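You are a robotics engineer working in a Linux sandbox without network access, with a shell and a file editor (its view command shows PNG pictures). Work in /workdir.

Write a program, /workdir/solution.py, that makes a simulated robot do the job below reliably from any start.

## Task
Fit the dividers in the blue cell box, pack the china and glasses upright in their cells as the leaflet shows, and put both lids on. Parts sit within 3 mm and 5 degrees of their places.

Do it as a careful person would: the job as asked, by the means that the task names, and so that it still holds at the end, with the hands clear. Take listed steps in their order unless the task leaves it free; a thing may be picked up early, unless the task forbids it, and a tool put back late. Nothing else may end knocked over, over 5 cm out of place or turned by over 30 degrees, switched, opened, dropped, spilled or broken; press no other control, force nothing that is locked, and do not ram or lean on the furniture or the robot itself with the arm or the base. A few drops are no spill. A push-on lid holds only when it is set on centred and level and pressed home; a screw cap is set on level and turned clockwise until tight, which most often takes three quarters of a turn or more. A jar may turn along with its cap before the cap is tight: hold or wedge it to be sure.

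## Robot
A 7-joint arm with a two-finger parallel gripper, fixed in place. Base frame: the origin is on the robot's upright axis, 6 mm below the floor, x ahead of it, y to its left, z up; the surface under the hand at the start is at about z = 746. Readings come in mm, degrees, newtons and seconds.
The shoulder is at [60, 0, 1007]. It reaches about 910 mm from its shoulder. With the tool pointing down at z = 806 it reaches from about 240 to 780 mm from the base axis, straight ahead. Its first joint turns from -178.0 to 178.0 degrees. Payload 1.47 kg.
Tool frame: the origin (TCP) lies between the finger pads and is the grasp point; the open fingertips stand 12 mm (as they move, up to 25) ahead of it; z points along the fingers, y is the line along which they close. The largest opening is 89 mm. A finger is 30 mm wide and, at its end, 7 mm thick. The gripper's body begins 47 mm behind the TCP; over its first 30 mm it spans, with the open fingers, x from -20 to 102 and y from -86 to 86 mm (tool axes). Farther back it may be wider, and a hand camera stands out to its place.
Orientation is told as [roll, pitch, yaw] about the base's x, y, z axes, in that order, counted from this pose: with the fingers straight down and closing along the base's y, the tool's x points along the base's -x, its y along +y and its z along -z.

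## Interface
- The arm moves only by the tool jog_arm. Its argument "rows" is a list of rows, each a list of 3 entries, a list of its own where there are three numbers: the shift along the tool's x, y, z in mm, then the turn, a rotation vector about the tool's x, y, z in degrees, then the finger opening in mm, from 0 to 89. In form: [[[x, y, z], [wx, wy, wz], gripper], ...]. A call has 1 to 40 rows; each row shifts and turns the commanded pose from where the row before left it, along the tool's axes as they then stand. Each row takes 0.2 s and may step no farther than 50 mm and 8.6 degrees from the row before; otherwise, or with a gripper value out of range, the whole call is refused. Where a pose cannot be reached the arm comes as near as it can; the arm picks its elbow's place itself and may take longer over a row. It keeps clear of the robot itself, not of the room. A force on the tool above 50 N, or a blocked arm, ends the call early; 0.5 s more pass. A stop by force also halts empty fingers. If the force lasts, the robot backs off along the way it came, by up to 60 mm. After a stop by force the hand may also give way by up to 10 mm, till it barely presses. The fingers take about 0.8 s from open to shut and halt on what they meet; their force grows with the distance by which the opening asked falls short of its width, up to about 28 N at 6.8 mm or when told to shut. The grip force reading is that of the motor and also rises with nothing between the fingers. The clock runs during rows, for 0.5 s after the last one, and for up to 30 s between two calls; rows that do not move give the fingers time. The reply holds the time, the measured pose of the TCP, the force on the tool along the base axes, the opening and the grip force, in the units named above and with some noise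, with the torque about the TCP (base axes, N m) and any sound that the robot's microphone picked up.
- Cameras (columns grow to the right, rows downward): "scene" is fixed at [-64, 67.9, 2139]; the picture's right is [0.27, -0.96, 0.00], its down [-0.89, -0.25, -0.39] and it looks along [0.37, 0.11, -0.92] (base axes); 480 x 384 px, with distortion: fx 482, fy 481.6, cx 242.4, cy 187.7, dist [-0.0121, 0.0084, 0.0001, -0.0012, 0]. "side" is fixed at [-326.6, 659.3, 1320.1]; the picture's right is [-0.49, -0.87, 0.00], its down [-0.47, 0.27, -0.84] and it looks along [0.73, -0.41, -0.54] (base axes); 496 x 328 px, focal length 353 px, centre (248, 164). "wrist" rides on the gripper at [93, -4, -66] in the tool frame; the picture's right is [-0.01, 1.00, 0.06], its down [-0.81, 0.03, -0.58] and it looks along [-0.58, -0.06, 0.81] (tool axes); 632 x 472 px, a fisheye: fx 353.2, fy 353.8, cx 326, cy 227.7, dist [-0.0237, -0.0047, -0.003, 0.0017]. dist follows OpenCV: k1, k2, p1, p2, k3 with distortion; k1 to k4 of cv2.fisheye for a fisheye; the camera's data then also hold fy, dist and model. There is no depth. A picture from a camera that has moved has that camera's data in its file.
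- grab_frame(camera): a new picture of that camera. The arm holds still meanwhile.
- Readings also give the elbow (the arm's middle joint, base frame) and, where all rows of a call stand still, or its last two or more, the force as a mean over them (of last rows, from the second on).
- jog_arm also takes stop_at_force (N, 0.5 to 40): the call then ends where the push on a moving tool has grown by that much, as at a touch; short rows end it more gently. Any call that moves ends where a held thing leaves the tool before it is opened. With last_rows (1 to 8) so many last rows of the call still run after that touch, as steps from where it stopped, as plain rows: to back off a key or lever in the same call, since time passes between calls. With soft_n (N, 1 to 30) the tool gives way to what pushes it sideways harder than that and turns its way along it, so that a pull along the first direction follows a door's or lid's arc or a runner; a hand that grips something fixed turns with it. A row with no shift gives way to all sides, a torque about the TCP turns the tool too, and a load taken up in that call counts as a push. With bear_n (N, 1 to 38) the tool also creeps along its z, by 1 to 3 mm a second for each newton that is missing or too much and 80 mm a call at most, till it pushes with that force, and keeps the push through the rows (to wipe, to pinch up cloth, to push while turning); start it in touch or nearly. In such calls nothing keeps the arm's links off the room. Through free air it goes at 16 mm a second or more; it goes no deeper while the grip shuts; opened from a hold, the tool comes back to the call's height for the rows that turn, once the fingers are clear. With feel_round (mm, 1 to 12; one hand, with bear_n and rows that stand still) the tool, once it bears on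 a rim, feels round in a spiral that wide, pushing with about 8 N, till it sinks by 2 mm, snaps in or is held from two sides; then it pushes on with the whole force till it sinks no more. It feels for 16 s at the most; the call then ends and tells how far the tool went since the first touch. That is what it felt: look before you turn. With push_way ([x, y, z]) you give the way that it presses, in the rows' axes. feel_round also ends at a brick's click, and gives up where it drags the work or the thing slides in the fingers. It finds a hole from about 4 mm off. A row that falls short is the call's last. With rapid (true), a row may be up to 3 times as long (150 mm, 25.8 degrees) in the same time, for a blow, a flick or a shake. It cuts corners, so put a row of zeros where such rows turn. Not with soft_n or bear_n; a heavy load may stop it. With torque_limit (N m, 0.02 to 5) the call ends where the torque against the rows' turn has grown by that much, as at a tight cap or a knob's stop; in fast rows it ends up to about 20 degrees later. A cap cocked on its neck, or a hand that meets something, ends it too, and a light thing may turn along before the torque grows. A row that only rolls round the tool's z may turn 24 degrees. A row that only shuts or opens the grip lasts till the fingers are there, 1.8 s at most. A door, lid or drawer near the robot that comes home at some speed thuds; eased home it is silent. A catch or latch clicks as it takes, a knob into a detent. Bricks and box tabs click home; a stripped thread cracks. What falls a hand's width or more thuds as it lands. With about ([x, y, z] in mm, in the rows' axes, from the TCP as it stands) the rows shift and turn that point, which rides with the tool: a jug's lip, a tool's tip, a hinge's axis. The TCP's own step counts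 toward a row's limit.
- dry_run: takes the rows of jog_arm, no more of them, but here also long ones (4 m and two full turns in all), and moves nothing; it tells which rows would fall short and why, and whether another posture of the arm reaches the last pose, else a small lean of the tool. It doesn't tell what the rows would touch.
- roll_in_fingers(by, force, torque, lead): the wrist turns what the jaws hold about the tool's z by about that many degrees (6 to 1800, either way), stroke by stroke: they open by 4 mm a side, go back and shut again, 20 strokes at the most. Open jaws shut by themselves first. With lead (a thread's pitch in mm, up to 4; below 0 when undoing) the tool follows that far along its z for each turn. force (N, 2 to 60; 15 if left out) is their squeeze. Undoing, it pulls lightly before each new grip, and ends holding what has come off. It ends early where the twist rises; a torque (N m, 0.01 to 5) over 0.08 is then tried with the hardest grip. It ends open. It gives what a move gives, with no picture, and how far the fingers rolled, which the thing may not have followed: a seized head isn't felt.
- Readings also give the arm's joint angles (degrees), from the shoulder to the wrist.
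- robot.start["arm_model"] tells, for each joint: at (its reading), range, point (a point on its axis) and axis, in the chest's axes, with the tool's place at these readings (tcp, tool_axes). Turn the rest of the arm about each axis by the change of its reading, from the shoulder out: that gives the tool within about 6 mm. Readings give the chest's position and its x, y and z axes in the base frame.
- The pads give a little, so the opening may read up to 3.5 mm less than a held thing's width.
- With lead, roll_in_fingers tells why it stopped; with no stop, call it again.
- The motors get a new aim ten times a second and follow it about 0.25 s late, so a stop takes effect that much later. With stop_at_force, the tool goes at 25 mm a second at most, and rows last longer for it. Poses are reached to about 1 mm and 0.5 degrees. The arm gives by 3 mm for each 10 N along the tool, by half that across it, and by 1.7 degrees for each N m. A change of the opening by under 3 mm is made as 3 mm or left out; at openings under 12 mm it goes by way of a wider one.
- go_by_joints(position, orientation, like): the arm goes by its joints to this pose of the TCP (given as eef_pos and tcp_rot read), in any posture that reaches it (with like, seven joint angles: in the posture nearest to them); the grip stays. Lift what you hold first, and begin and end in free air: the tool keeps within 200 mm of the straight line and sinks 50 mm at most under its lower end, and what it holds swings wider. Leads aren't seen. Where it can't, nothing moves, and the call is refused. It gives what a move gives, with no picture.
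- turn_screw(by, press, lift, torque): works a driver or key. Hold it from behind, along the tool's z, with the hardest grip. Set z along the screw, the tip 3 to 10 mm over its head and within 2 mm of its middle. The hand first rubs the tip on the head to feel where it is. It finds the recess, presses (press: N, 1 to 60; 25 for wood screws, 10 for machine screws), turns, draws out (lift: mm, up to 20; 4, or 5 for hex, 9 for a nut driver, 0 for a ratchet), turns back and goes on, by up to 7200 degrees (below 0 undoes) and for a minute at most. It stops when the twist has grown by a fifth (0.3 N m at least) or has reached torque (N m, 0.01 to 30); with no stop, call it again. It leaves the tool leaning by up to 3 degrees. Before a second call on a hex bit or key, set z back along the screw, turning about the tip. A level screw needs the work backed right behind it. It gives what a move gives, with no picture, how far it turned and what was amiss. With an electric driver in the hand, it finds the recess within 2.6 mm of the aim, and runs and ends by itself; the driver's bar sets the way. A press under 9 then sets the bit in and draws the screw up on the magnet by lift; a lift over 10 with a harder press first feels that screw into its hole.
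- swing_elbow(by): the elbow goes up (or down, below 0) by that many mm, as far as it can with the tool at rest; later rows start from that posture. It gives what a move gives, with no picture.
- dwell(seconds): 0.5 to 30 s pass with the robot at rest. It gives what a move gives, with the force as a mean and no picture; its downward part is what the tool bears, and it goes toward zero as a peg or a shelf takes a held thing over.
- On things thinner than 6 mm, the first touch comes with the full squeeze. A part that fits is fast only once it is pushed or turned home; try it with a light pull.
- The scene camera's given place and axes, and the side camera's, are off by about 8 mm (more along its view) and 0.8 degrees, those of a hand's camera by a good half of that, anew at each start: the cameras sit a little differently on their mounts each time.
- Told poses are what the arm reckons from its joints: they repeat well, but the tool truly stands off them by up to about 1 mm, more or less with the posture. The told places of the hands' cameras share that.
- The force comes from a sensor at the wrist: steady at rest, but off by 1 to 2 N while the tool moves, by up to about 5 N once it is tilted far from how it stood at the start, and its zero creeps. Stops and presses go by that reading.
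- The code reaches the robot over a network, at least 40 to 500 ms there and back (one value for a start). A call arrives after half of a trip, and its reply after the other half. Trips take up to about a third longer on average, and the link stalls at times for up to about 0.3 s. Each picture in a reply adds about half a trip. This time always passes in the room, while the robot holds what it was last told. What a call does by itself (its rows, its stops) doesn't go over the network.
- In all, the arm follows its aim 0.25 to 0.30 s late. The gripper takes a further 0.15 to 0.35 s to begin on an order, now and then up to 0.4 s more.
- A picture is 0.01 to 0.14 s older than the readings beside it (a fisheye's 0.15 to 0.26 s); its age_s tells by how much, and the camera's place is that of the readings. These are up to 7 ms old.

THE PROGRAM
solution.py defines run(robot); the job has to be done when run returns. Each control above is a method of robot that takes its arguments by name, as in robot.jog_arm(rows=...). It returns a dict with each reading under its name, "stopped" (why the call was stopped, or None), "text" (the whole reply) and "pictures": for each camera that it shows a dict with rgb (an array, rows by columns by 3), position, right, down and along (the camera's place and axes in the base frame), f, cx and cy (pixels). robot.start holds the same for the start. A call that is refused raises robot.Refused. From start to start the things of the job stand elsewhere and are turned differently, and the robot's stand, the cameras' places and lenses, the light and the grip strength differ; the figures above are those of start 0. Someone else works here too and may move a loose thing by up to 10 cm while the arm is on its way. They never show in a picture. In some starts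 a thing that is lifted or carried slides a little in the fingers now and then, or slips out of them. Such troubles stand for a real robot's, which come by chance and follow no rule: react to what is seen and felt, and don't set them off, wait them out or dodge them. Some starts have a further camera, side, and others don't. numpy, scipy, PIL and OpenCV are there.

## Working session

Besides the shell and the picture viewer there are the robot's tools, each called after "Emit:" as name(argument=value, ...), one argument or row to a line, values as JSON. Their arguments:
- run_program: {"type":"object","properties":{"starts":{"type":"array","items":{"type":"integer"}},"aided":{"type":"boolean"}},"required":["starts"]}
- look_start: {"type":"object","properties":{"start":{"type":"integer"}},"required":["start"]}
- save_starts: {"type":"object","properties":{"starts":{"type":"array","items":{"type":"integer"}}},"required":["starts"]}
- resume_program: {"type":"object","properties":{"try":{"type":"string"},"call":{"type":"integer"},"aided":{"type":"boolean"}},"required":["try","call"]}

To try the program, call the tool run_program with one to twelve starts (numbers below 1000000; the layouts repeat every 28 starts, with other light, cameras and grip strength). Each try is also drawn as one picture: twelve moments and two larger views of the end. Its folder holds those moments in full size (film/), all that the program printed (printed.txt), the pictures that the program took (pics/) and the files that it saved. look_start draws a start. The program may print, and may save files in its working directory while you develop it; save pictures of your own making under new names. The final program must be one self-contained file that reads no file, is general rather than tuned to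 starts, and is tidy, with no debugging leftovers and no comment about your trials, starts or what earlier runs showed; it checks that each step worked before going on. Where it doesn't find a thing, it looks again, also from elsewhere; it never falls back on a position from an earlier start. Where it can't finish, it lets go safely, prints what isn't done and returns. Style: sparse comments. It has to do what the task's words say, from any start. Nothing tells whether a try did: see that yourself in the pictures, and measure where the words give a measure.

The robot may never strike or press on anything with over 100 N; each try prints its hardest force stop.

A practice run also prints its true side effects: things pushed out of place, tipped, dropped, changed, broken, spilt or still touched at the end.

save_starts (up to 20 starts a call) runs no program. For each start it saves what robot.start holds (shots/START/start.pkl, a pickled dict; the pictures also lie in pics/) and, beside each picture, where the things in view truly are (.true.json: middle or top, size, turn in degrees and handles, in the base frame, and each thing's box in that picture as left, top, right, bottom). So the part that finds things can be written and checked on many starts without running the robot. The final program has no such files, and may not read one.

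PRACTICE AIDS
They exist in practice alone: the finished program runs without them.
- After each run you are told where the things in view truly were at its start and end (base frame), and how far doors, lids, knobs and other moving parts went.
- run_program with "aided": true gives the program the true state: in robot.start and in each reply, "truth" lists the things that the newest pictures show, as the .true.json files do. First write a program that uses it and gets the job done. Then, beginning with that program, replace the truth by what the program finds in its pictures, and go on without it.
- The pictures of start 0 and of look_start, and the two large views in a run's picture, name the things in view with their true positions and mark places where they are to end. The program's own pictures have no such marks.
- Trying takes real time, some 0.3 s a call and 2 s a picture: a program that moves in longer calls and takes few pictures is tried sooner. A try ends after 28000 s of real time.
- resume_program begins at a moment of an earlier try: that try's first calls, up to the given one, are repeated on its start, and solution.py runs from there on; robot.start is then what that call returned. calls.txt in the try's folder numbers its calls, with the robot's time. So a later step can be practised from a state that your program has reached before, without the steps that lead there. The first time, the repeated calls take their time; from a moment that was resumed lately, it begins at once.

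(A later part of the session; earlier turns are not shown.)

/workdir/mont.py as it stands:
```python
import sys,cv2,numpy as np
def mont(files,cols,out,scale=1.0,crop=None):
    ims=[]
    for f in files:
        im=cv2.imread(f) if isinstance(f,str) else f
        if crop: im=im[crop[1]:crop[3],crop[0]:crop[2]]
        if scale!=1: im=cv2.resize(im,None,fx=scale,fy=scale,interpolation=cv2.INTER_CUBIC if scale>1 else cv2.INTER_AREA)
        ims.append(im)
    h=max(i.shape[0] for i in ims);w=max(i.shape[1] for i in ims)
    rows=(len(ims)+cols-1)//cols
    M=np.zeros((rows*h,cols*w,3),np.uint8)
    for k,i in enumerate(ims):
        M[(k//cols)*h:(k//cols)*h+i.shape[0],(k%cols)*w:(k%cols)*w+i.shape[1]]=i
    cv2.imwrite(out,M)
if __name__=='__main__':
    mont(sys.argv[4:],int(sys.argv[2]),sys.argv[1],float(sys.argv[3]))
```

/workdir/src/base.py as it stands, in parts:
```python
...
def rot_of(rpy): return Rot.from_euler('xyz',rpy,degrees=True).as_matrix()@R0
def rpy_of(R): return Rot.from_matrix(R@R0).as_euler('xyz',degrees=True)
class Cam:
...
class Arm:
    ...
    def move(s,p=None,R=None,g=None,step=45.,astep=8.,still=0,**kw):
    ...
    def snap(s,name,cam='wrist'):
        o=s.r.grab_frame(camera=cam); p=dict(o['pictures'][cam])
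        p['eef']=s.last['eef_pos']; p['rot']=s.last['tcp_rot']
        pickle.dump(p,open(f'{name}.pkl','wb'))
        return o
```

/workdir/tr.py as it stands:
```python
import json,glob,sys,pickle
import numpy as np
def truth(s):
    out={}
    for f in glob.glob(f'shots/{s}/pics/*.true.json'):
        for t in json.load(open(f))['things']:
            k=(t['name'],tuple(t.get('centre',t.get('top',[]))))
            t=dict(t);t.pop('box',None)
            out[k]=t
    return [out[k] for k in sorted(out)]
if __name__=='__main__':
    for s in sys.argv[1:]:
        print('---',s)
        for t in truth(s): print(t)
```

```bash
cd /workdir; ls runs/004_start0 runs/004_start0/*/; head -30 runs/004_start0/calls.txt | cut -c1-200; python3 mont.py v/m1.png 3 1 $(ls runs/004_start0/pics/*wrist.png | head -12)
```

```text
runs/004_start0:
b0.pkl
b1.pkl
b2.pkl
b3.pkl
calls.txt
d0.pkl
d1.pkl
d2.pkl
e0.pkl
film
film.png
l0.pkl
l1.pkl
l2.pkl
l3.pkl
l4.pkl
l5.pkl
pics
printed.txt
solution.py

runs/004_start0/film/:
00_0s.png
01_6s.png
02_6s.png
03_12s.png
04_17s.png
05_24s.png
06_24s.png
07_31s.png
08_39s.png
09_46s.png
10_46s.png
11_47s.png

runs/004_start0/pics/:
000_scene.json
000_scene.png
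000_side.json
000_side.png
000_wrist.json
000_wrist.png
002_wrist.json
002_wrist.png
005_wrist.json
005_wrist.png
007_wrist.json
007_wrist.png
009_wrist.json
009_wrist.png
012_wrist.json
012_wrist.png
015_wrist.json
015_wrist.png
017_wrist.json
017_wrist.png
020_wrist.json
020_wrist.png
022_wrist.json
022_wrist.png
025_wrist.json
025_wrist.png
027_wrist.json
027_wrist.png
030_wrist.json
030_wrist.png
032_wrist.json
032_wrist.png
035_wrist.json
035_wrist.png
1 3.5 s jog_arm
2 3.9 s grab_frame
3 6.2 s jog_arm
4 6.7 s grab_frame
5 8.5 s jog_arm
6 8.9 s grab_frame
7 11.1 s jog_arm
8 11.5 s grab_frame
9 14.0 s jog_arm
10 14.4 s grab_frame
11 16.6 s jog_arm
12 17.1 s grab_frame
13 20.1 s jog_arm
14 20.6 s grab_frame
15 23.8 s jog_arm
16 24.2 s grab_frame
17 26.8 s jog_arm
18 27.3 s grab_frame
19 31.3 s jog_arm
20 31.8 s grab_frame
21 34.5 s jog_arm
22 34.9 s grab_frame
23 39.0 s jog_arm
24 39.5 s grab_frame
25 42.0 s jog_arm
26 42.5 s grab_frame
27 45.6 s jog_arm
28 46.2 s grab_frame
```

View /workdir/v/m1.png

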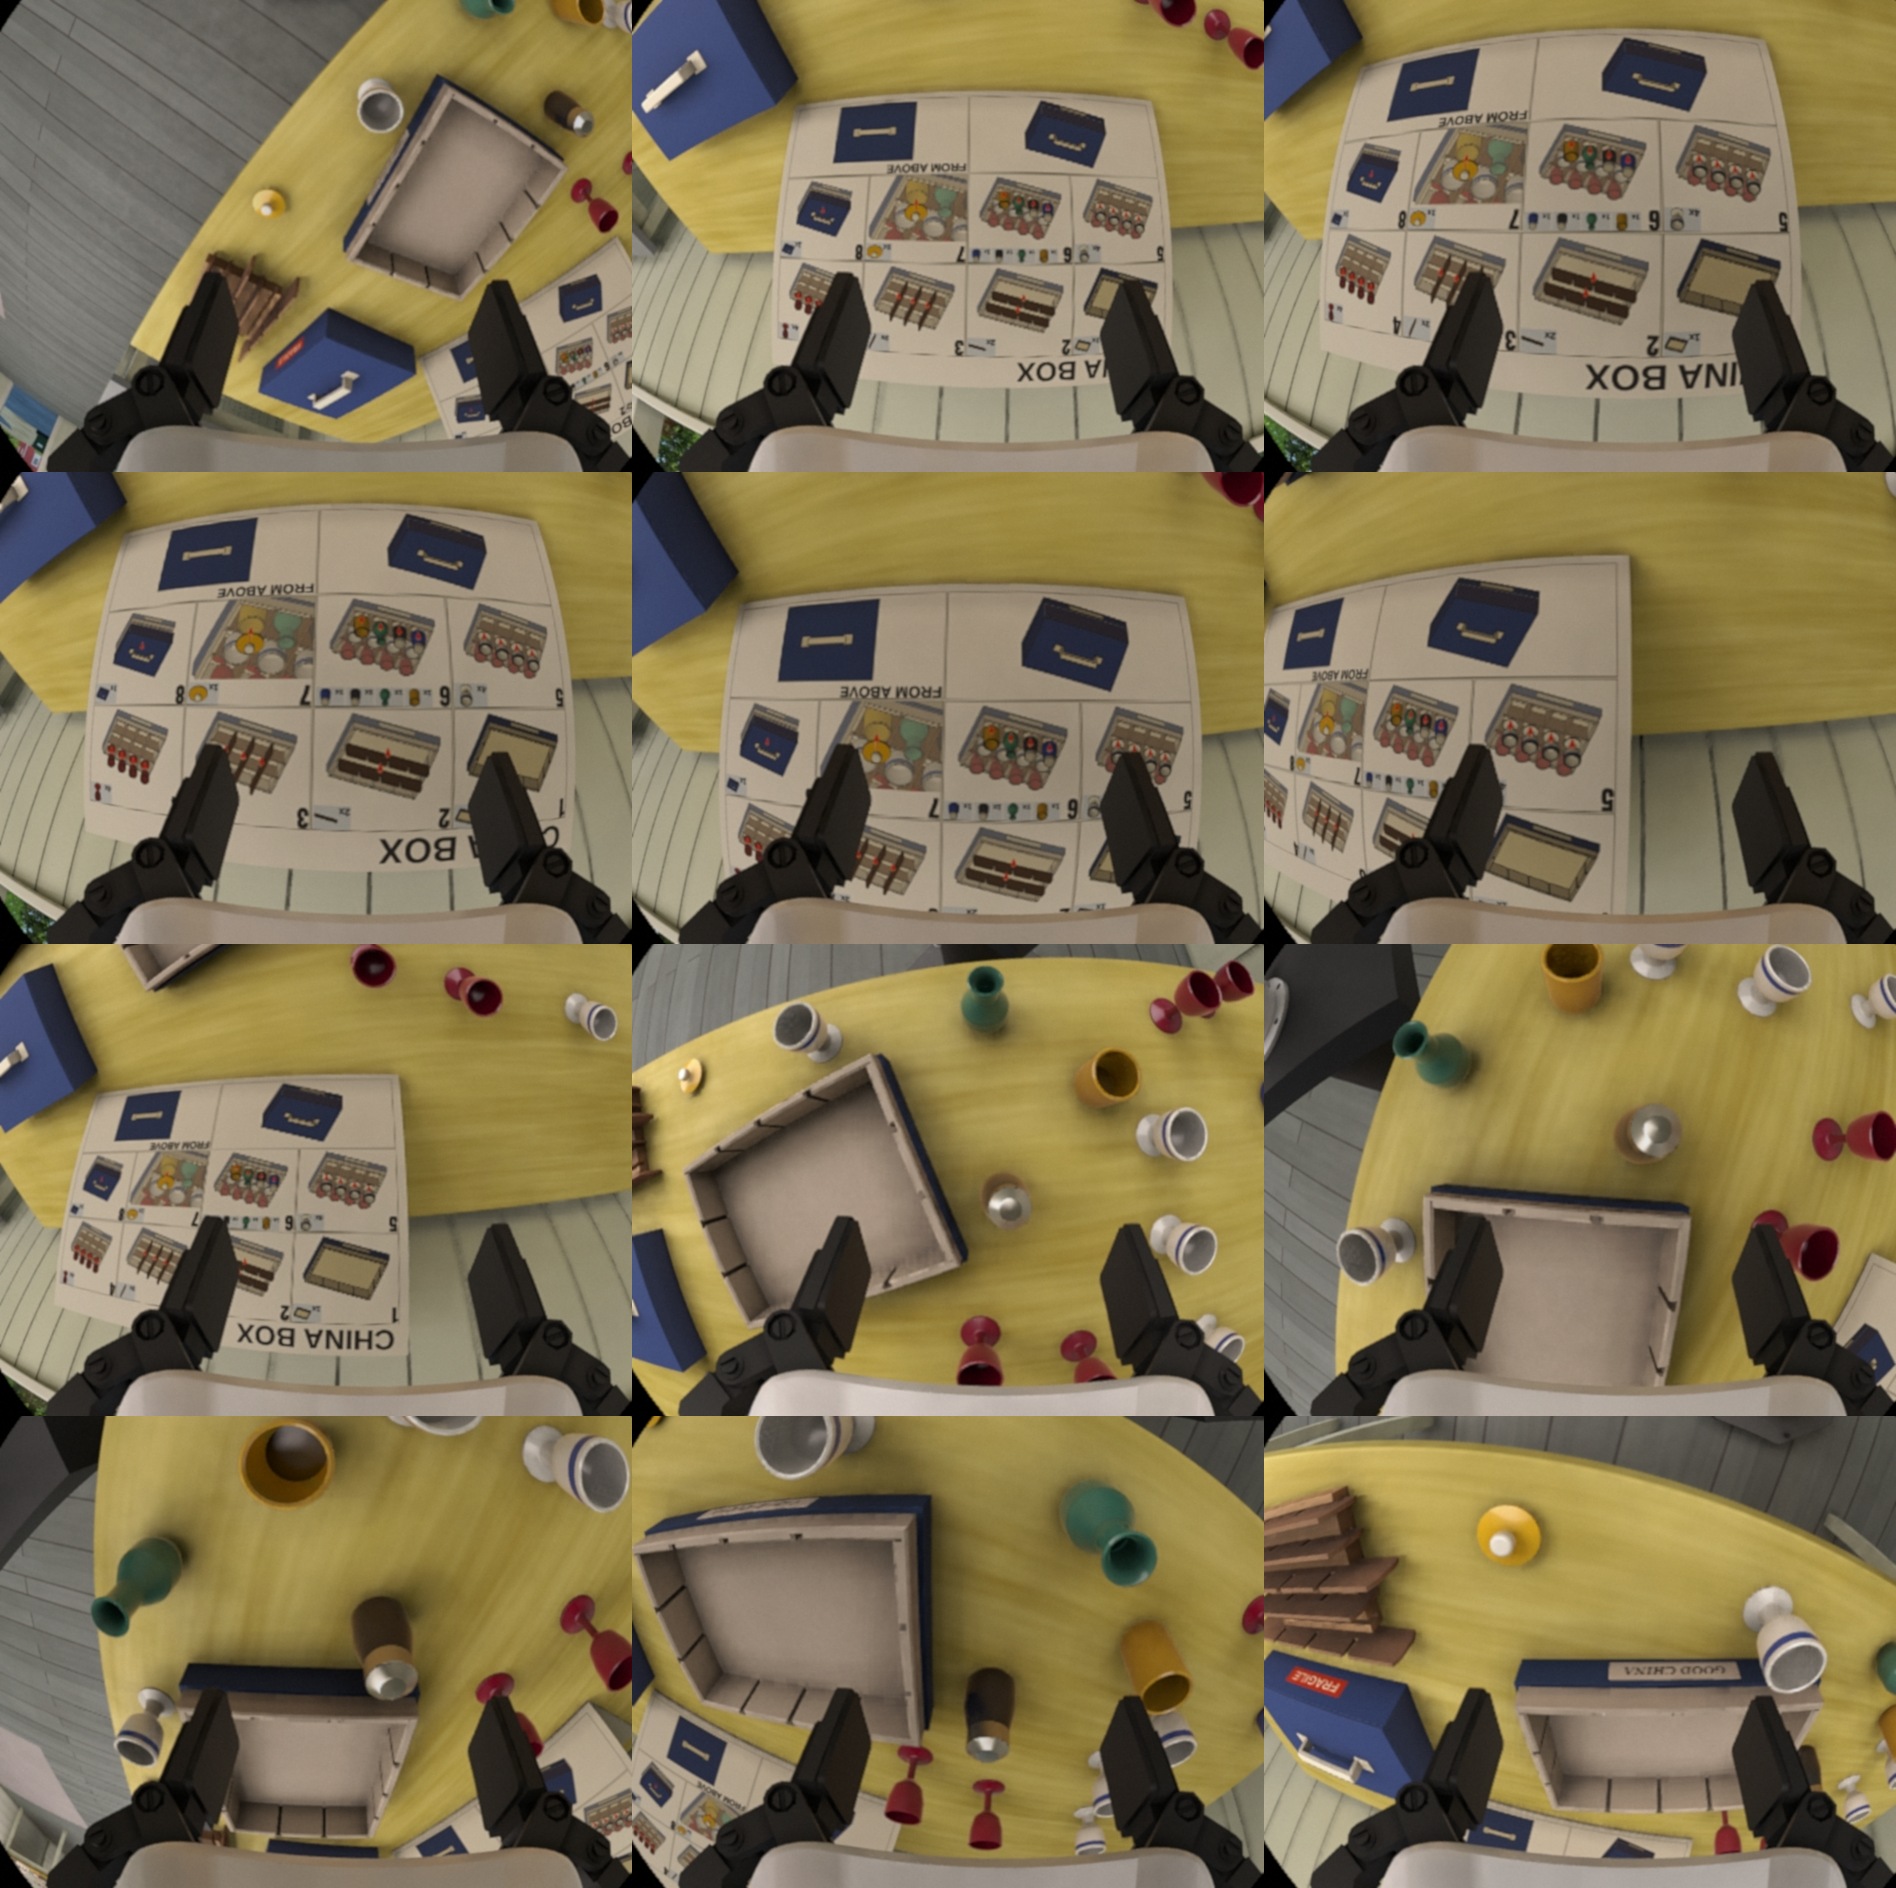

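View /workdir/runs/004_start0/film.png

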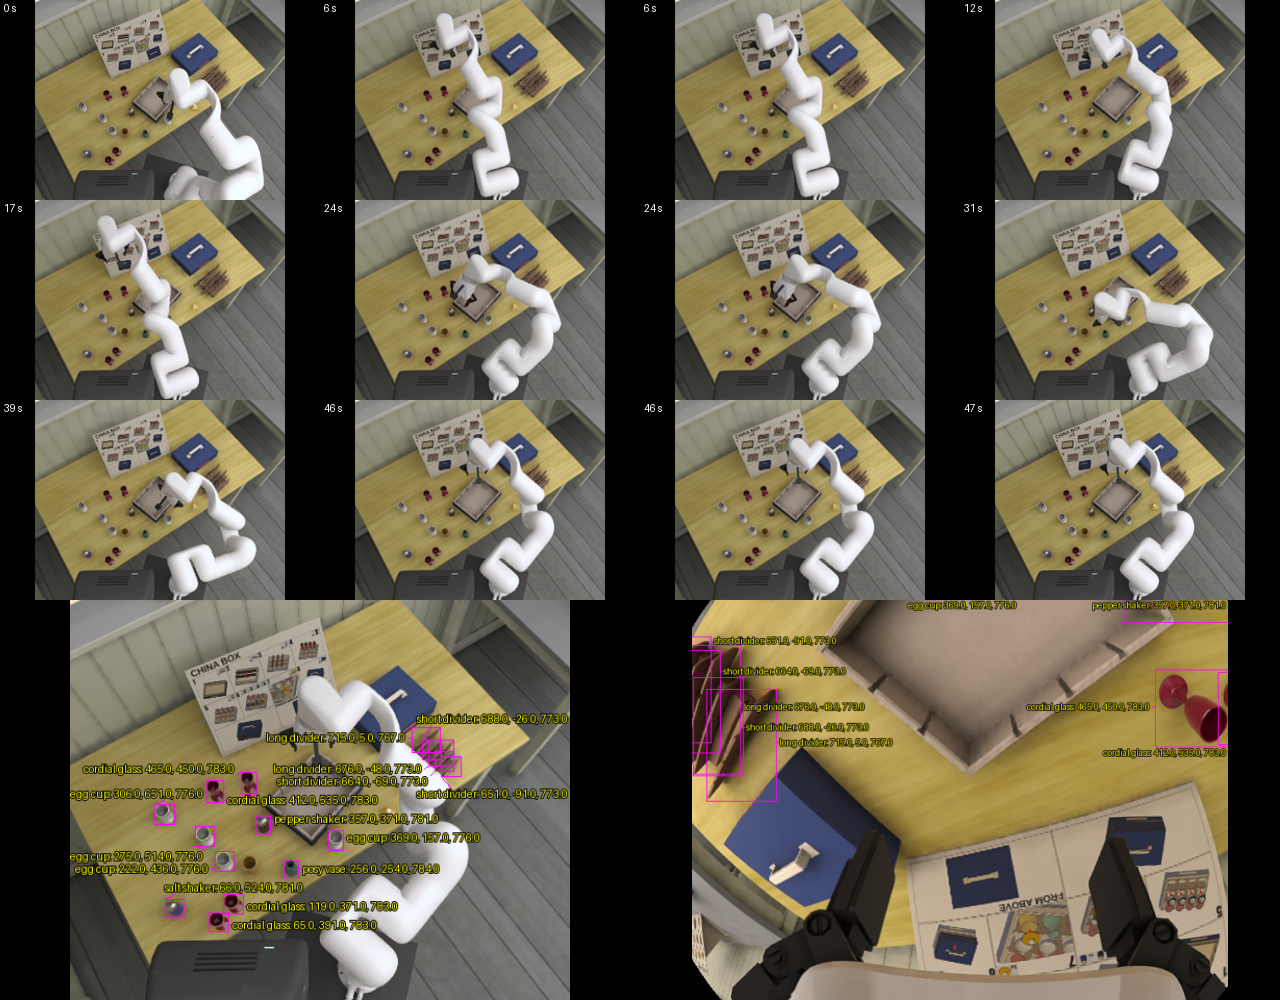

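```bash
cd /workdir; python3 -c "
import cv2
from mont import mont
a=cv2.imread('runs/004_start0/pics/007_wrist.png')[20:410,70:590][::-1,::-1]
cv2.imwrite('v/m1.png',cv2.resize(a,None,fx=3.6,fy=3.6,interpolation=cv2.INTER_CUBIC))
mont(['runs/004_start0/pics/030_wrist.png','runs/004_start0/pics/032_wrist.png'],2,'v/m2.png',1.5)
"
```

```text
(no output)
```

View /workdir/v/m1.png

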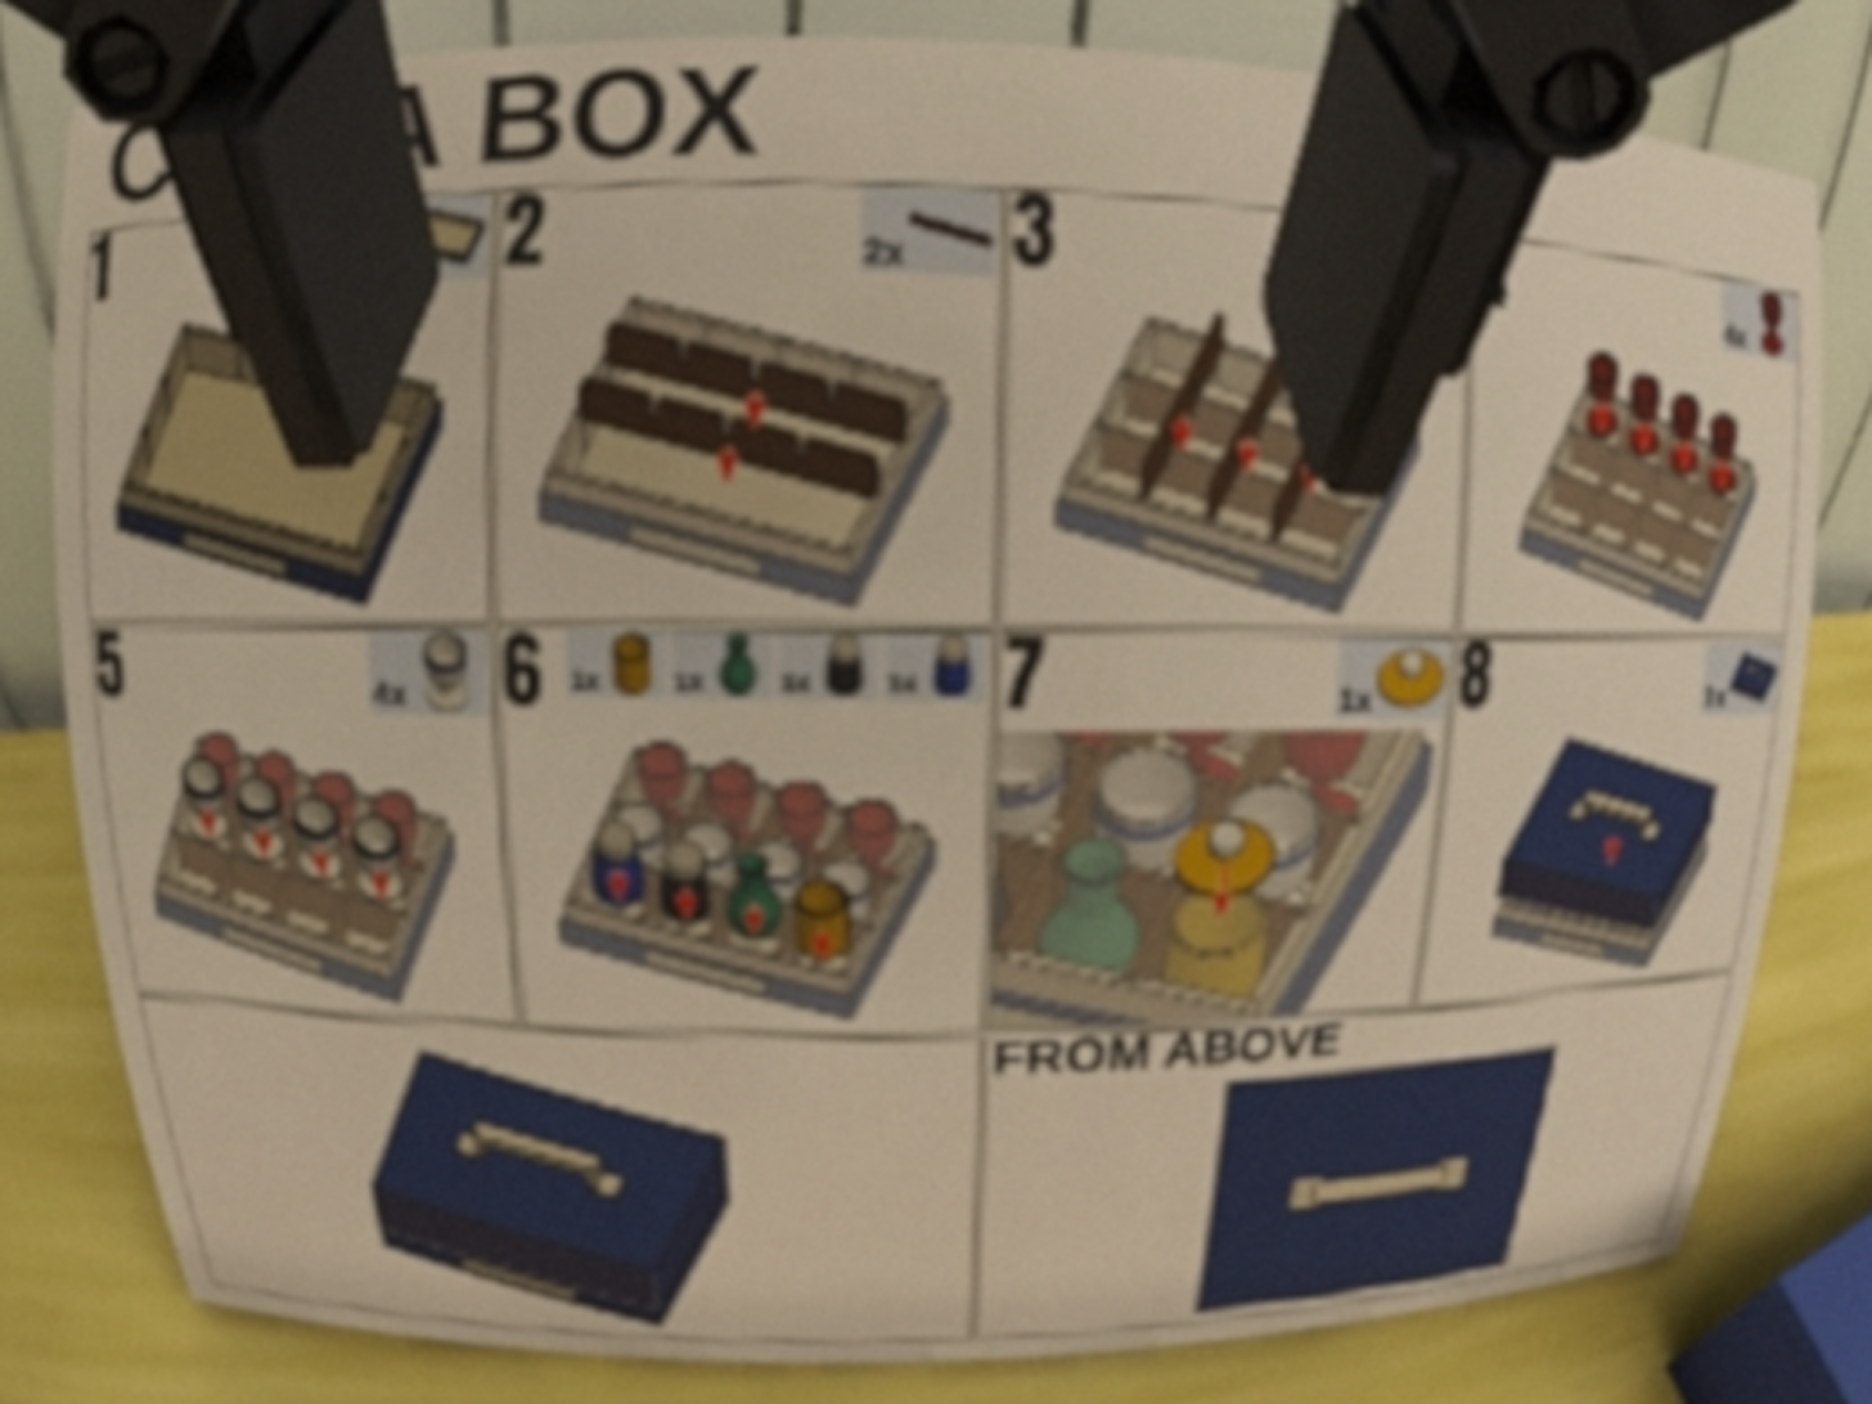

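```bash
cd /workdir; python3 -c "
from tr import *
for s in range(28):
    T=truth(s)
    print(s,[t['name'] for t in T if t['tilt']],[(t['name'][0],*map(int,t['centre'][:2]),int(t['foot_top_z'][0]-T[0]['foot_top_z'][0]),int(t['yaw'])) for t in T if 'div' in t['name']])
    r=[np.hypot(t['centre'][0]-60,t['centre'][1]) for t in T]; a=[np.degrees(np.arctan2(t['centre'][1],t['centre'][0]-60)) for t in T]
    P=np.array([t['centre'][:2] for t in T if 'div' not in t['name']]); D=np.linalg.norm(P[:,None]-P[None],axis=-1)+np.eye(len(P))*999
    print('    r',int(min(r)),int(max(r)),'az',int(min(a)),int(max(a)),'mind',int(D.min()))
"
cat > src/kin.py <<'E'
class Kin:
    def __init__(s,st):
        m=st['arm_model']; s.o=np.array(st['chest position'],float)
        s.at=np.array(m['at']); s.rng=np.array(m['range']); s.pt=np.array(m['point'])+s.o; s.ax=np.array(m['axis']); s.ax/=np.linalg.norm(s.ax,axis=1)[:,None]
        s.tcp=np.array(m['tcp'])+s.o; s.T=np.array(m['tool_axes']).T
    def fk(s,q):
        R=np.eye(3); t=np.zeros(3); P=[];A=[]
        Rs=Rot.from_rotvec(s.ax*np.radians(q-s.at)[:,None]).as_matrix()
        for i in range(7):
            P.append(R@s.pt[i]+t); A.append(R@s.ax[i])
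            t=t+R@(s.pt[i]-Rs[i]@s.pt[i]); R=R@Rs[i]
        return R@s.tcp+t,R@s.T,np.array(P),np.array(A)
    def ik(s,p,R,q3=0.):
        d=p-s.pt[0]; az=np.degrees(np.arctan2(d[1],d[0]))
        q=np.array([az,10.,q3,80,0,70,0]); q[6]=(az-np.degrees(np.arctan2(R[1,0],R[0,0]))+180)%360-180
        idx=[0,1,3,4,5,6]
        for _ in range(60):
            pp,RR,P,A=s.fk(q)
            e=np.r_[p-pp,300*Rot.from_matrix(R@RR.T).as_rotvec()]
            if np.linalg.norm(e)<0.3: break
            J=np.c_[np.cross(A,pp-P),300*A].T[:,idx]
            dq=np.degrees(np.linalg.solve(J.T@J+100*np.eye(6),J.T@e))
            q[idx]+=dq*min(1,20/np.abs(dq).max())
        else: return None
        q[6]=(q[6]+180)%360-180
        return q
E
cat src/base.py src/kin.py > solution.py; cat >> solution.py <<'E'
def run(robot):
    A=Arm(robot); c=Cam(robot.start['pictures']['wrist']); K=Kin(robot.start)
    off=A.R.T@(c.pos-A.p); al=A.R.T@c.R[2]
    def sync(o):
        A.last=o; A.p=np.array(o['eef_pos']); A.R=rot_of(o['tcp_rot'])
    def go(p,R):
        q=K.ik(p,R)
        if q is None: print('no ik',p); return False
        t=time.time()
        if abs(q[6]-A.last['joint angles'][6])>120 or abs(A.last['joint angles'][2])>30:
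            sync(A.move([A.p[0],A.p[1],max(A.p[2],980)]))
            try:
                o=robot.go_by_joints(position=[p[0],p[1],max(p[2],980)],orientation=rpy_of(R).tolist(),like=q.tolist()); sync(o); print('gbj',o['text'])
            except robot.Refused as e: print('refused',e); return False
        o=A.move(p,R,still=1); sync(o)
        print(p.round(1),rpy_of(R).round(1),o['eef_pos'],o['tcp_rot'],o['stopped'],q.round(),o['joint angles'],round(time.time()-t,1))
        return True
    def look(name,target,dist,yaw,pitch,up=12):
        R=rot_of([0,pitch,yaw]); d=Rot.from_euler('y',up,degrees=True).apply(al); p=np.array(target,float)-R@d*dist-R@off
        print(name)
        if go(p,R): A.snap(name)
    B=np.array([477,246,780.]); u=np.array([.932,-.362,0]); v=np.array([.362,.932,0])
    look('b0',B,300,159,23)
    look('b1',B,240,249,23)
    look('b2',B,240,159,0)
    look('b3',B,220,249,0)
    look('b4',B,240,339,0)
    look('b5',B+u*108+[0,0,15],130,339,15)
    look('b6',B-u*108+[0,0,15],130,159,15)
    look('b7',B,220,69,0)
    look('b8',B,250,110,-20)
    look('b9',B-v*80+[0,0,15],150,69,-10)
    D=np.array([676,-48,783.]); u=np.array([.866,-.5,0])
    look('d0',D,200,60,0)
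    look('d1',D,220,60,-25)
    look('d2',D,200,150,0)
    look('d3',D,200,240,0)
    look('d4',D,200,300,-10)
    look('d5',D,220,330,-10)
    look('e0',[800,104,830],260,-37,-10)
    look('e1',[800,104,830],260,53,-10)
    look('e2',[800,104,830],260,53,-30)
    look('p0',[499,34,755],170,30,0)
    look('p1',[499,34,755],200,120,-25)
    sync(A.move([450,34,950],rot_of([0,0,180])))
    for g in (89,70,50,30,12,0):
        A.move(g=g,still=4); A.snap(f'g{g}'); print(A.last['text'])
E
```

```text
0 [] [('l', 676, -48, 6, 150), ('l', 715, 5, 0, 147), ('s', 651, -91, 6, 150), ('s', 664, -69, 6, 150), ('s', 688, -26, 6, 150)]
    r 320 695 az -8 89 mind 57
1 [] [('l', 602, 109, 6, 154), ('l', 624, 155, 6, 154), ('s', 580, 64, 6, 154), ('s', 591, 86, 6, 154), ('s', 613, 132, 6, 154)]
    r 345 680 az 7 101 mind 103
2 [] [('l', 720, 67, 6, 152), ('l', 745, 113, 6, 152), ('s', 696, 21, 6, 152), ('s', 708, 44, 6, 152), ('s', 733, 90, 6, 152)]
    r 381 725 az 1 87 mind 74
3 [] [('l', 654, -86, 6, -45), ('l', 690, -51, 6, 135), ('s', 619, -121, 6, 135), ('s', 636, -103, 6, 135), ('s', 672, -68, 6, 135)]
    r 318 685 az -12 87 mind 64
4 [] [('l', 655, 64, 6, 149), ('l', 681, 106, 6, 149), ('s', 632, -1, 0, 155), ('s', 642, 43, 6, 149), ('s', 668, 85, 6, 149)]
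    r 317 702 az 0 99 mind 62
5 [] [('l', 518, 114, 6, 138), ('l', 552, 151, 6, 138), ('s', 459, 69, 0, 126), ('s', 502, 95, 6, 138), ('s', 535, 132, 6, 138)]
    r 359 760 az 9 103 mind 60
6 [] [('l', 669, -143, 6, 121), ('l', 713, -117, 6, 121), ('s', 624, -170, 6, 121), ('s', 646, -157, 6, 121), ('s', 691, -130, 6, 121)]
    r 419 762 az -16 74 mind 63
7 [] [('l', 612, -124, 6, 130), ('l', 652, -91, 6, 130), ('s', 573, -157, 6, 130), ('s', 592, -140, 6, 130), ('s', 632, -107, 6, 130)]
    r 331 717 az -17 74 mind 59
8 [] [('l', 681, 80, 6, 147), ('l', 708, 122, 6, 147), ('s', 654, 39, 6, 147), ('s', 667, 59, 6, 147), ('s', 694, 101, 6, 147)]
    r 368 697 az 3 92 mind 61
9 [] [('l', 513, -304, 6, 80), ('l', 566, -313, 6, 80), ('s', 460, -295, 6, 80), ('s', 487, -299, 6, 80), ('s', 540, -308, 6, 80)]
    r 366 863 az -36 54 mind 92
10 [] [('l', 618, 202, 6, 134), ('l', 659, 251, 0, 136), ('s', 582, 167, 6, 134), ('s', 600, 185, 6, 134), ('s', 636, 220, 6, 134)]
    r 424 759 az 17 100 mind 58
11 [] [('l', 688, -166, 5, 113), ('l', 733, -147, 5, 113), ('s', 643, -185, 5, 113), ('s', 665, -175, 5, 113), ('s', 710, -157, 5, 113)]
    r 368 688 az -17 68 mind 69
12 [] [('l', 637, 167, 6, 144), ('l', 670, 212, 6, 144), ('s', 604, 123, 6, 144), ('s', 621, 145, 6, 144), ('s', 654, 190, 6, 144)]
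    r 434 762 az 12 89 mind 74
13 [] [('l', 563, 20, 6, -50), ('l', 614, 66, 0, 133), ('s', 525, -13, 6, 130), ('s', 544, 4, 6, 130), ('s', 583, 36, 6, 130)]
    r 318 833 az -1 92 mind 80
14 [] [('l', 563, 22, 6, 119), ('l', 609, 47, 6, 119), ('s', 517, -3, 6, 119), ('s', 540, 9, 6, -61), ('s', 586, 35, 6, 119)]
    r 428 802 az 0 94 mind 56
15 [] [('l', 582, -4, 6, 131), ('l', 619, 28, 6, 131), ('s', 545, -36, 6, 131), ('s', 564, -20, 6, 131), ('s', 601, 12, 6, 131)]
    r 364 861 az -4 86 mind 67
16 [] [('l', 540, -341, 6, 89), ('l', 591, -342, 6, 89), ('s', 464, -330, 0, 86), ('s', 514, -341, 6, 89), ('s', 565, -342, 6, 89)]
    r 364 735 az -39 56 mind 72
17 [] [('l', 678, -204, 6, 136), ('l', 714, -167, 6, 136), ('s', 642, -241, 6, -44), ('s', 660, -223, 6, 136), ('s', 696, -186, 6, 136)]
    r 379 724 az -22 69 mind 57
18 [] [('l', 647, 56, 6, 144), ('l', 678, 99, 6, 144), ('s', 616, 13, 6, 144), ('s', 632, 34, 6, 144), ('s', 662, 78, 6, 144)]
    r 427 813 az 1 79 mind 64
19 [] [('l', 699, -103, 6, 134), ('l', 736, -67, 6, 134), ('s', 661, -138, 6, 134), ('s', 680, -121, 6, 134), ('s', 718, -85, 6, 134)]
    r 377 679 az -12 79 mind 57
20 [] [('l', 682, -25, 6, 139), ('l', 715, 13, 6, 139), ('s', 649, -63, 6, 139), ('s', 665, -44, 6, 139), ('s', 698, -6, 6, 139)]
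    r 380 737 az -6 76 mind 62
21 [] [('l', 658, -61, 6, 140), ('l', 693, -19, 6, 140), ('s', 622, -103, 6, 140), ('s', 640, -82, 6, 140), ('s', 675, -40, 6, 140)]
    r 335 688 az -10 81 mind 63
22 [] [('l', 638, -20, 6, 134), ('l', 675, 17, 6, 134), ('s', 600, -56, 6, 134), ('s', 619, -38, 6, 134), ('s', 657, -2, 6, 134)]
    r 370 732 az -5 79 mind 63
23 [] [('l', 636, 57, 6, 144), ('l', 666, 99, 6, 144), ('s', 605, 16, 6, 144), ('s', 620, 37, 6, 144), ('s', 651, 78, 6, 144)]
    r 366 688 az 1 98 mind 63
24 [] [('l', 659, -30, 7, 147), ('l', 689, 16, 7, 147), ('s', 629, -77, 7, 147), ('s', 644, -53, 7, 147), ('s', 674, -7, 7, 147)]
    r 353 764 az -7 89 mind 68
25 [] [('l', 638, 154, 6, 137), ('l', 672, 192, 6, 137), ('s', 603, 117, 6, 137), ('s', 620, 135, 6, 137), ('s', 655, 173, 6, 137)]
    r 422 711 az 12 93 mind 56
26 [] [('l', 263, -684, 6, 70), ('l', 309, -701, 6, 70), ('s', 216, -667, 6, 70), ('s', 239, -676, 6, 70), ('s', 286, -692, 6, 70)]
    r 391 769 az -76 10 mind 64
27 [] [('l', 585, 82, 6, 144), ('l', 617, 125, 6, 144), ('s', 554, 39, 6, 144), ('s', 569, 60, 6, 144), ('s', 601, 103, 6, 144)]
    r 371 766 az 4 102 mind 71
```

Emit:
run_program(
  starts=[0],
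)

```text
start 0: the program ran to its end; ended at 121 s after 65 calls; force stops 0; side effects: none; picture: runs/005_start0/film.png
truly, at the start (base frame, mm): long divider middle [715.0, 5.0, 767.0], turned 147.0 degrees; long divider middle [676.0, -48.0, 773.0], turned 150.0 degrees; short divider middle [688.0, -26.0, 773.0], turned 150.0 degrees; short divider middle [664.0, -69.0, 773.0], turned 150.0 degrees; short divider middle [651.0, -91.0, 773.0], turned 150.0 degrees; cordial glass middle [65.0, 391.0, 783.0], turned 171.0 degrees; cordial glass middle [412.0, 535.0, 783.0], turned 15.0 degrees; cordial glass middle [465.0, 450.0, 783.0], turned -88.0 degrees; cordial glass middle [119.0, 371.0, 783.0], turned 140.0 degrees; egg cup middle [275.0, 514.0, 776.0], turned 153.0 degrees; egg cup middle [369.0, 157.0, 776.0], turned 105.0 degrees; egg cup middle [222.0, 436.0, 776.0], turned -40.0 degrees; egg cup middle [306.0, 651.0, 776.0], turned 26.0 degrees; salt shaker middle [66.0, 524.0, 781.0], turned -124.0 degrees; pepper shaker middle [357.0, 371.0, 781.0], turned -38.0 degrees; posy vase middle [256.0, 254.0, 784.0], turned -122.0 degrees
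truly, at the end (base frame, mm): long divider middle [715.0, 5.0, 767.0], turned 147.0 degrees; long divider middle [676.0, -48.0, 773.0], turned 150.0 degrees; short divider middle [688.0, -26.0, 773.0], turned 150.0 degrees; short divider middle [664.0, -69.0, 773.0], turned 150.0 degrees; short divider middle [651.0, -91.0, 773.0], turned 150.0 degrees; cordial glass middle [65.0, 391.0, 783.0], turned 171.0 degrees; cordial glass middle [412.0, 535.0, 783.0], turned 15.0 degrees; cordial glass middle [465.0, 450.0, 783.0], turned -88.0 degrees; cordial glass middle [119.0, 371.0, 783.0], turned 140.0 degrees; egg cup middle [275.0, 514.0, 776.0], turned 153.0 degrees; egg cup middle [369.0, 157.0, 776.0], turned 105.0 degrees; egg cup middle [222.0, 436.0, 776.0], turned -40.0 degrees; egg cup middle [306.0, 651.0, 776.0], turned 26.0 degrees; salt shaker middle [66.0, 524.0, 781.0], turned -124.0 degrees; pepper shaker middle [357.0, 371.0, 781.0], turned -38.0 degrees; posy vase middle [256.0, 254.0, 784.0], turned -122.0 degrees
e: [-0.09, 0.06, -0.23]
wrist_torque: [-0.04, -0.04, 0.0]
finger_gap: 88.7
grip_force: 0.1
joint angles: [-3.4, -13.9, 7.9, 134.3, 2.4, 59.5, 3.4]
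elbow: [41.1, 8.2, 1303.8]
joints allow a turn about the tool's z of: [180.0, -180.0]
chest position: [0.1, -0.0, 1007.0]
chest axes: [[1.0, 0.0, 0.0], [0.0, 1.0, 0.0], [0.0, 0.0, 1.0]]
t: 107.2
eef_pos: [450.2, 34.5, 950.2]
tcp_rot: [-0.1, 0.0, 179.6]
force: [-0.1, 0.1, -0.3]
mean force: [-0.1, 0.04, -0.23]
wrist_torque: [-0.01, -0.01, 0.0]
finger_gap: 70.0
grip_force: 0.0
joint angles: [-3.4, -13.9, 7.9, 134.3, 2.4, 59.5, 3.4]
elbow: [41.1, 8.2, 1303.8]
joints allow a turn about the tool's z of: [180.0, -180.0]
chest position: [0.1, -0.0, 1007.0]
chest axes: [[1.0, 0.0, 0.0], [0.0, 1.0, 0.0], [0.0, 0.0, 1.0]]
t: 110.5
eef_pos: [450.2, 34.5, 950.2]
tcp_rot: [-0.1, 0.0, 179.6]
force: [-0.2, 0.2, -0.2]
mean force: [-0.09, 0.02, -0.25]
wrist_torque: [-0.03, -0.03, 0.0]
finger_gap: 50.0
grip_force: 0.1
joint angles: [-3.4, -13.9, 7.9, 134.3, 2.4, 59.5, 3.4]
elbow: [41.1, 8.2, 1303.8]
joints allow a turn about the tool's z of: [180.0, -180.0]
chest position: [0.1, -0.0, 1007.0]
chest axes: [[1.0, 0.0, 0.0], [0.0, 1.0, 0.0], [0.0, 0.0, 1.0]]
t: 113.8
eef_pos: [450.2, 34.5, 950.2]
tcp_rot: [-0.1, 0.0, 179.6]
force: [0.0, -0.1, -0.3]
mean force: [-0.11, -0.01, -0.26]
wrist_torque: [0.01, 0.0, 0.0]
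finger_gap: 30.1
grip_force: 0.2
joint angles: [-3.4, -13.9, 7.9, 134.3, 2.4, 59.5, 3.4]
elbow: [41.1, 8.2, 1303.8]
joints allow a turn about the tool's z of: [180.0, -180.0]
chest position: [0.1, -0.0, 1007.0]
chest axes: [[1.0, 0.0, 0.0], [0.0, 1.0, 0.0], [0.0, 0.0, 1.0]]
t: 116.9
eef_pos: [450.2, 34.5, 950.2]
tcp_rot: [-0.1, 0.0, 179.6]
force: [-0.1, 0.0, -0.3]
mean force: [-0.08, 0.02, -0.28]
wrist_torque: [-0.01, -0.02, 0.0]
finger_gap: 12.1
grip_force: 0.0
joint angles: [-3.4, -13.9, 7.9, 134.3, 2.4, 59.5, 3.4]
elbow: [41.1, 8.2, 1303.8]
joints allow a turn about the tool's z of: [180.0, -180.0]
chest position: [0.1, -0.0, 1007.0]
chest axes: [[1.0, 0.0, 0.0], [0.0, 1.0, 0.0], [0.0, 0.0, 1.0]]
t: 120.1
eef_pos: [450.2, 34.5, 950.2]
tcp_rot: [-0.1, 0.0, 179.6]
force: [-0.2, 0.3, -0.4]
mean force: [-0.09, 0.06, -0.27]
wrist_torque: [-0.05, -0.03, 0.0]
finger_gap: 0.0
grip_force: 22.2
joint angles: [-3.4, -13.9, 7.9, 134.3, 2.4, 59.5, 3.4]
elbow: [41.1, 8.2, 1303.8]
joints allow a turn about the tool's z of: [180.0, -180.0]
chest position: [0.1, -0.0, 1007.0]
chest axes: [[1.0, 0.0, 0.0], [0.0, 1.0, 0.0], [0.0, 0.0, 1.0]]
```

```bash
cd /workdir; grep -v -E "^(chest|force|wrist_t|finger_g|grip_f|mean|elbow|t:)" runs/005_start0/printed.txt | head -90 | cut -c1-260; python3 mont.py v/m1.png 3 1 $(ls runs/005_start0/pics/*wrist.png | tail -n +2 | head -9); python3 mont.py v/m2.png 3 1 $(ls runs/005_start0/pics/*wrist.png | tail -n +11 | head -9);  python3 mont.py v/m3.png 3 1 $(ls runs/005_start0/pics/*wrist.png | tail -n +20 | head -9)
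```

```text
b0
gbj t: 6.3
eef_pos: [416.4, 246.5, 982.7]
tcp_rot: [0.1, 23.1, 159.1]
joint angles: [41.0, -14.7, 2.5, 134.0, -25.5, 53.1, 78.4]
[416.7 246.4 983.1] [  0.  23. 159.] [416.6, 246.3, 983.2] [0.0, 23.2, 159.1] None [ 44. -15.   0. 134. -26.  53.  79.] [41.0, -14.7, 2.4, 133.9, -25.5, 53.2, 78.4] 3.7
b1
gbj t: 13.6
eef_pos: [473.6, 186.4, 980.3]
tcp_rot: [-0.1, 23.0, -111.2]
joint angles: [25.9, -13.4, -8.0, 134.2, 22.2, 46.4, -64.5]
[473.1 186.5 923.2] [   0.   23. -111.] [473.2, 186.5, 922.6] [-0.1, 23.0, -110.7] None [ 19.  -8.   0. 139.  29.  38. -72.] [27.2, -8.4, -8.5, 139.0, 27.5, 37.6, -70.9] 3.4
b2
gbj t: 20.9
eef_pos: [473.7, 228.5, 979.6]
tcp_rot: [-0.1, 0.1, 158.9]
joint angles: [22.7, 0.0, 6.3, 114.9, 0.0, 64.9, 50.0]
[473.9 228.2 934. ] [  0.   0. 159.] [473.9, 227.7, 934.5] [0.0, -0.1, 159.0] None [ 29.   3.   0. 120.   0.  58.  50.] [22.5, 2.5, 6.3, 119.6, -0.3, 58.0, 50.1] 3.2
b3
[490.8 235.9 915.7] [   0.    0. -111.] [491.1, 236.2, 915.2] [0.0, -0.3, -110.9] None [ 29.   7.   0. 117.   0.  56. -40.] [18.9, 7.4, 10.3, 116.9, -1.8, 56.0, -39.0] 1.8
b4
[480.1 263.8 934. ] [  0.   0. -21.] [479.5, 263.1, 934.3] [0.2, 0.0, -20.9] None [  32.    7.    0.  114.    0.   59. -127.] [15.4, 6.8, 17.3, 114.7, -2.3, 58.7, -125.4] 1.6
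b5
[631.  198.5 836.1] [  0.  15. -21.] [630.7, 198.5, 835.5] [0.2, 15.0, -20.9] None [  16.   44.    0.   74.    9.   75. -147.] [10.5, 44.1, 7.9, 74.2, 3.9, 73.9, -143.7] 1.1
b6
gbj t: 42.3
eef_pos: [323.2, 293.7, 980.1]
tcp_rot: [-0.1, 14.9, 159.2]
joint angles: [30.6, -19.6, 22.7, 135.2, -7.9, 58.8, 77.1]
[323.  293.5 836.1] [  0.  15. 159.] [322.9, 292.9, 835.5] [0.0, 14.9, 158.7] None [ 53.  -3.   0. 146. -25.  36.  95.] [25.7, -3.7, 27.6, 146.4, -22.4, 35.0, 92.8] 4.8
b7
[463.2 256.1 915.7] [ 0.  0. 69.] [463.7, 256.3, 916.9] [-0.2, 0.3, 69.0] None [ 32.   5.   0. 120.   0.  55. 143.] [15.6, 5.0, 17.4, 119.8, -2.2, 55.5, 145.1] 1.7
b8
[481.3 180.7 930.8] [  0. -20. 110.] [481.4, 180.6, 929.7] [-0.3, -20.2, 110.1] None [ 15.   1.   0. 123.  23.  60.  72.] [5.1, 1.4, 9.5, 123.0, 23.2, 59.5, 71.9] 1.2
b9
[443.4 194.1 871.2] [  0. -10.  69.] [443.3, 194.0, 872.0] [0.2, -10.0, 69.1] None [ 25.  -4.   0. 141.  12.  37. 126.] [8.3, -4.0, 16.1, 140.3, 13.7, 37.3, 124.9] 1.2
d0
[668.9 -29.5 900.4] [ 0.  0. 60.] [668.2, -30.3, 900.1] [0.0, 0.1, 59.9] None [ -3.  30.   0.  87.   0.  63. 117.] [-3.9, 30.3, 1.4, 86.8, -0.9, 63.1, 117.8] 1.4
d1
[635.  -85.9 907.9] [  0. -25.  60.] [634.8, -85.4, 909.1] [-0.3, -25.0, 60.0] None [-16.  21.   0. 104.  31.  54.  86.] [-22.9, 20.3, 7.7, 104.3, 27.6, 52.1, 87.8] 1.0
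d2
[657.5 -55.1 900.4] [  0.   0. 150.] [657.5, -55.1, 899.3] [-0.1, 0.0, 150.1] None [-5. 28.  0. 90.  0. 62. 25.] [-15.7, 29.0, 13.1, 89.8, -7.0, 62.1, 28.9] 1.7
d3
[683.1 -66.5 900.4] [   0.    0. -120.] [683.4, -66.3, 901.0] [-0.3, -0.1, -119.7] None [ -6.  34.   0.  81.   0.  65. -66.] [-26.3, 37.4, 28.4, 79.8, -18.1, 67.6, -56.2] 1.7
d4
[685.2 -33.3 900.8] [  0. -10. -60.] [685.1, -33.0, 900.5] [-0.1, -10.1, -60.2] None [  -0.   30.    0.   89.  -10.   56. -115.] [-28.5, 35.2, 37.1, 87.7, -33.6, 62.4, -101.6] 1.3
d5
gbj t: 77.3
eef_pos: [668.0, -24.1, 979.9]
tcp_rot: [0.1, -10.2, -30.0]
joint angles: [-6.5, 19.8, 6.9, 91.9, -8.4, 59.8, -146.5]
[667.7 -24.1 917.5] [  0. -10. -30.] [666.7, -23.6, 917.3] [-0.2, -9.8, -30.0] None [  -1.   23.    0.   98.   -6.   51. -147.] [-6.6, 22.8, 6.8, 97.9, -9.8, 51.4, -144.9] 2.5
e0
no ik [778.46424547 143.91023267 997.73912633]
e1
gbj t: 87.5
eef_pos: [760.5, 83.2, 997.5]
tcp_rot: [0.0, -9.9, 53.2]
joint angles: [3.8, 50.3, 1.3, 39.6, 6.5, 83.6, 131.0]
[760.1  82.5 997.7] [  0. -10.  53.] [759.4, 81.7, 998.1] [0.0, -9.9, 52.7] None [  4.  50.   0.  41.   8.  83. 131.] [3.7, 49.6, 1.2, 40.8, 6.5, 83.1, 131.3] 4.8
e2
[727.1  38.6 973.5] [  0. -30.  53.] [727.1, 38.7, 972.8] [0.0, -30.1, 53.0] None [ -3.  27.   0.  87.  32.  53. 107.] [-10.4, 27.2, 8.8, 87.4, 26.8, 51.3, 109.5] 0.9
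p0
[513.3  58.  845. ] [ 0.  0. 30.] [513.5, 57.5, 845.6] [-0.1, 0.0, 30.1] None [  7.   8.   0. 129.   0.  43. 157.] [7.0, 7.6, 0.3, 129.5, -0.2, 42.9, 157.4] 1.2
p1
[504.9  -6.9 866.7] [  0. -25. 120.] [505.3, -6.8, 866.3] [-0.1, -25.0, 120.2] None [-10.  14.   0. 116.  21.  68.  39.] [-11.3, 14.5, 1.5, 115.9, 20.2, 67.5, 39.3] 1.7
eef_pos: [450.2, 34.5, 950.2]
tcp_rot: [-0.1, 0.0, 179.6]
joint angles: [-3.4, -13.9, 7.9, 134.3, 2.4, 59.5, 3.4]
joints allow a turn about the tool's z of: [180.0, -180.0]
eef_pos: [450.2, 34.5, 950.2]
tcp_rot: [-0.1, 0.0, 179.6]
joint angles: [-3.4, -13.9, 7.9, 134.3, 2.4, 59.5, 3.4]
joints allow a turn about the tool's z of: [180.0, -180.0]
eef_pos: [450.2, 34.5, 950.2]
tcp_rot: [-0.1, 0.0, 179.6]
joint angles: [-3.4, -13.9, 7.9, 134.3, 2.4, 59.5, 3.4]
joints allow a turn about the tool's z of: [180.0, -180.0]
eef_pos: [450.2, 34.5, 950.2]
tcp_rot: [-0.1, 0.0, 179.6]
joint angles: [-3.4, -13.9, 7.9, 134.3, 2.4, 59.5, 3.4]
joints allow a turn about the tool's z of: [180.0, -180.0]
eef_pos: [450.2, 34.5, 950.2]
tcp_rot: [-0.1, 0.0, 179.6]
joint angles: [-3.4, -13.9, 7.9, 134.3, 2.4, 59.5, 3.4]
joints allow a turn about the tool's z of: [180.0, -180.0]
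eef_pos: [450.2, 34.5, 950.2]
tcp_rot: [-0.1, 0.0, 179.6]
joint angles: [-3.4, -13.9, 7.9, 134.3, 2.4, 59.5, 3.4]
joints allow a turn about the tool's z of: [180.0, -180.0]
```

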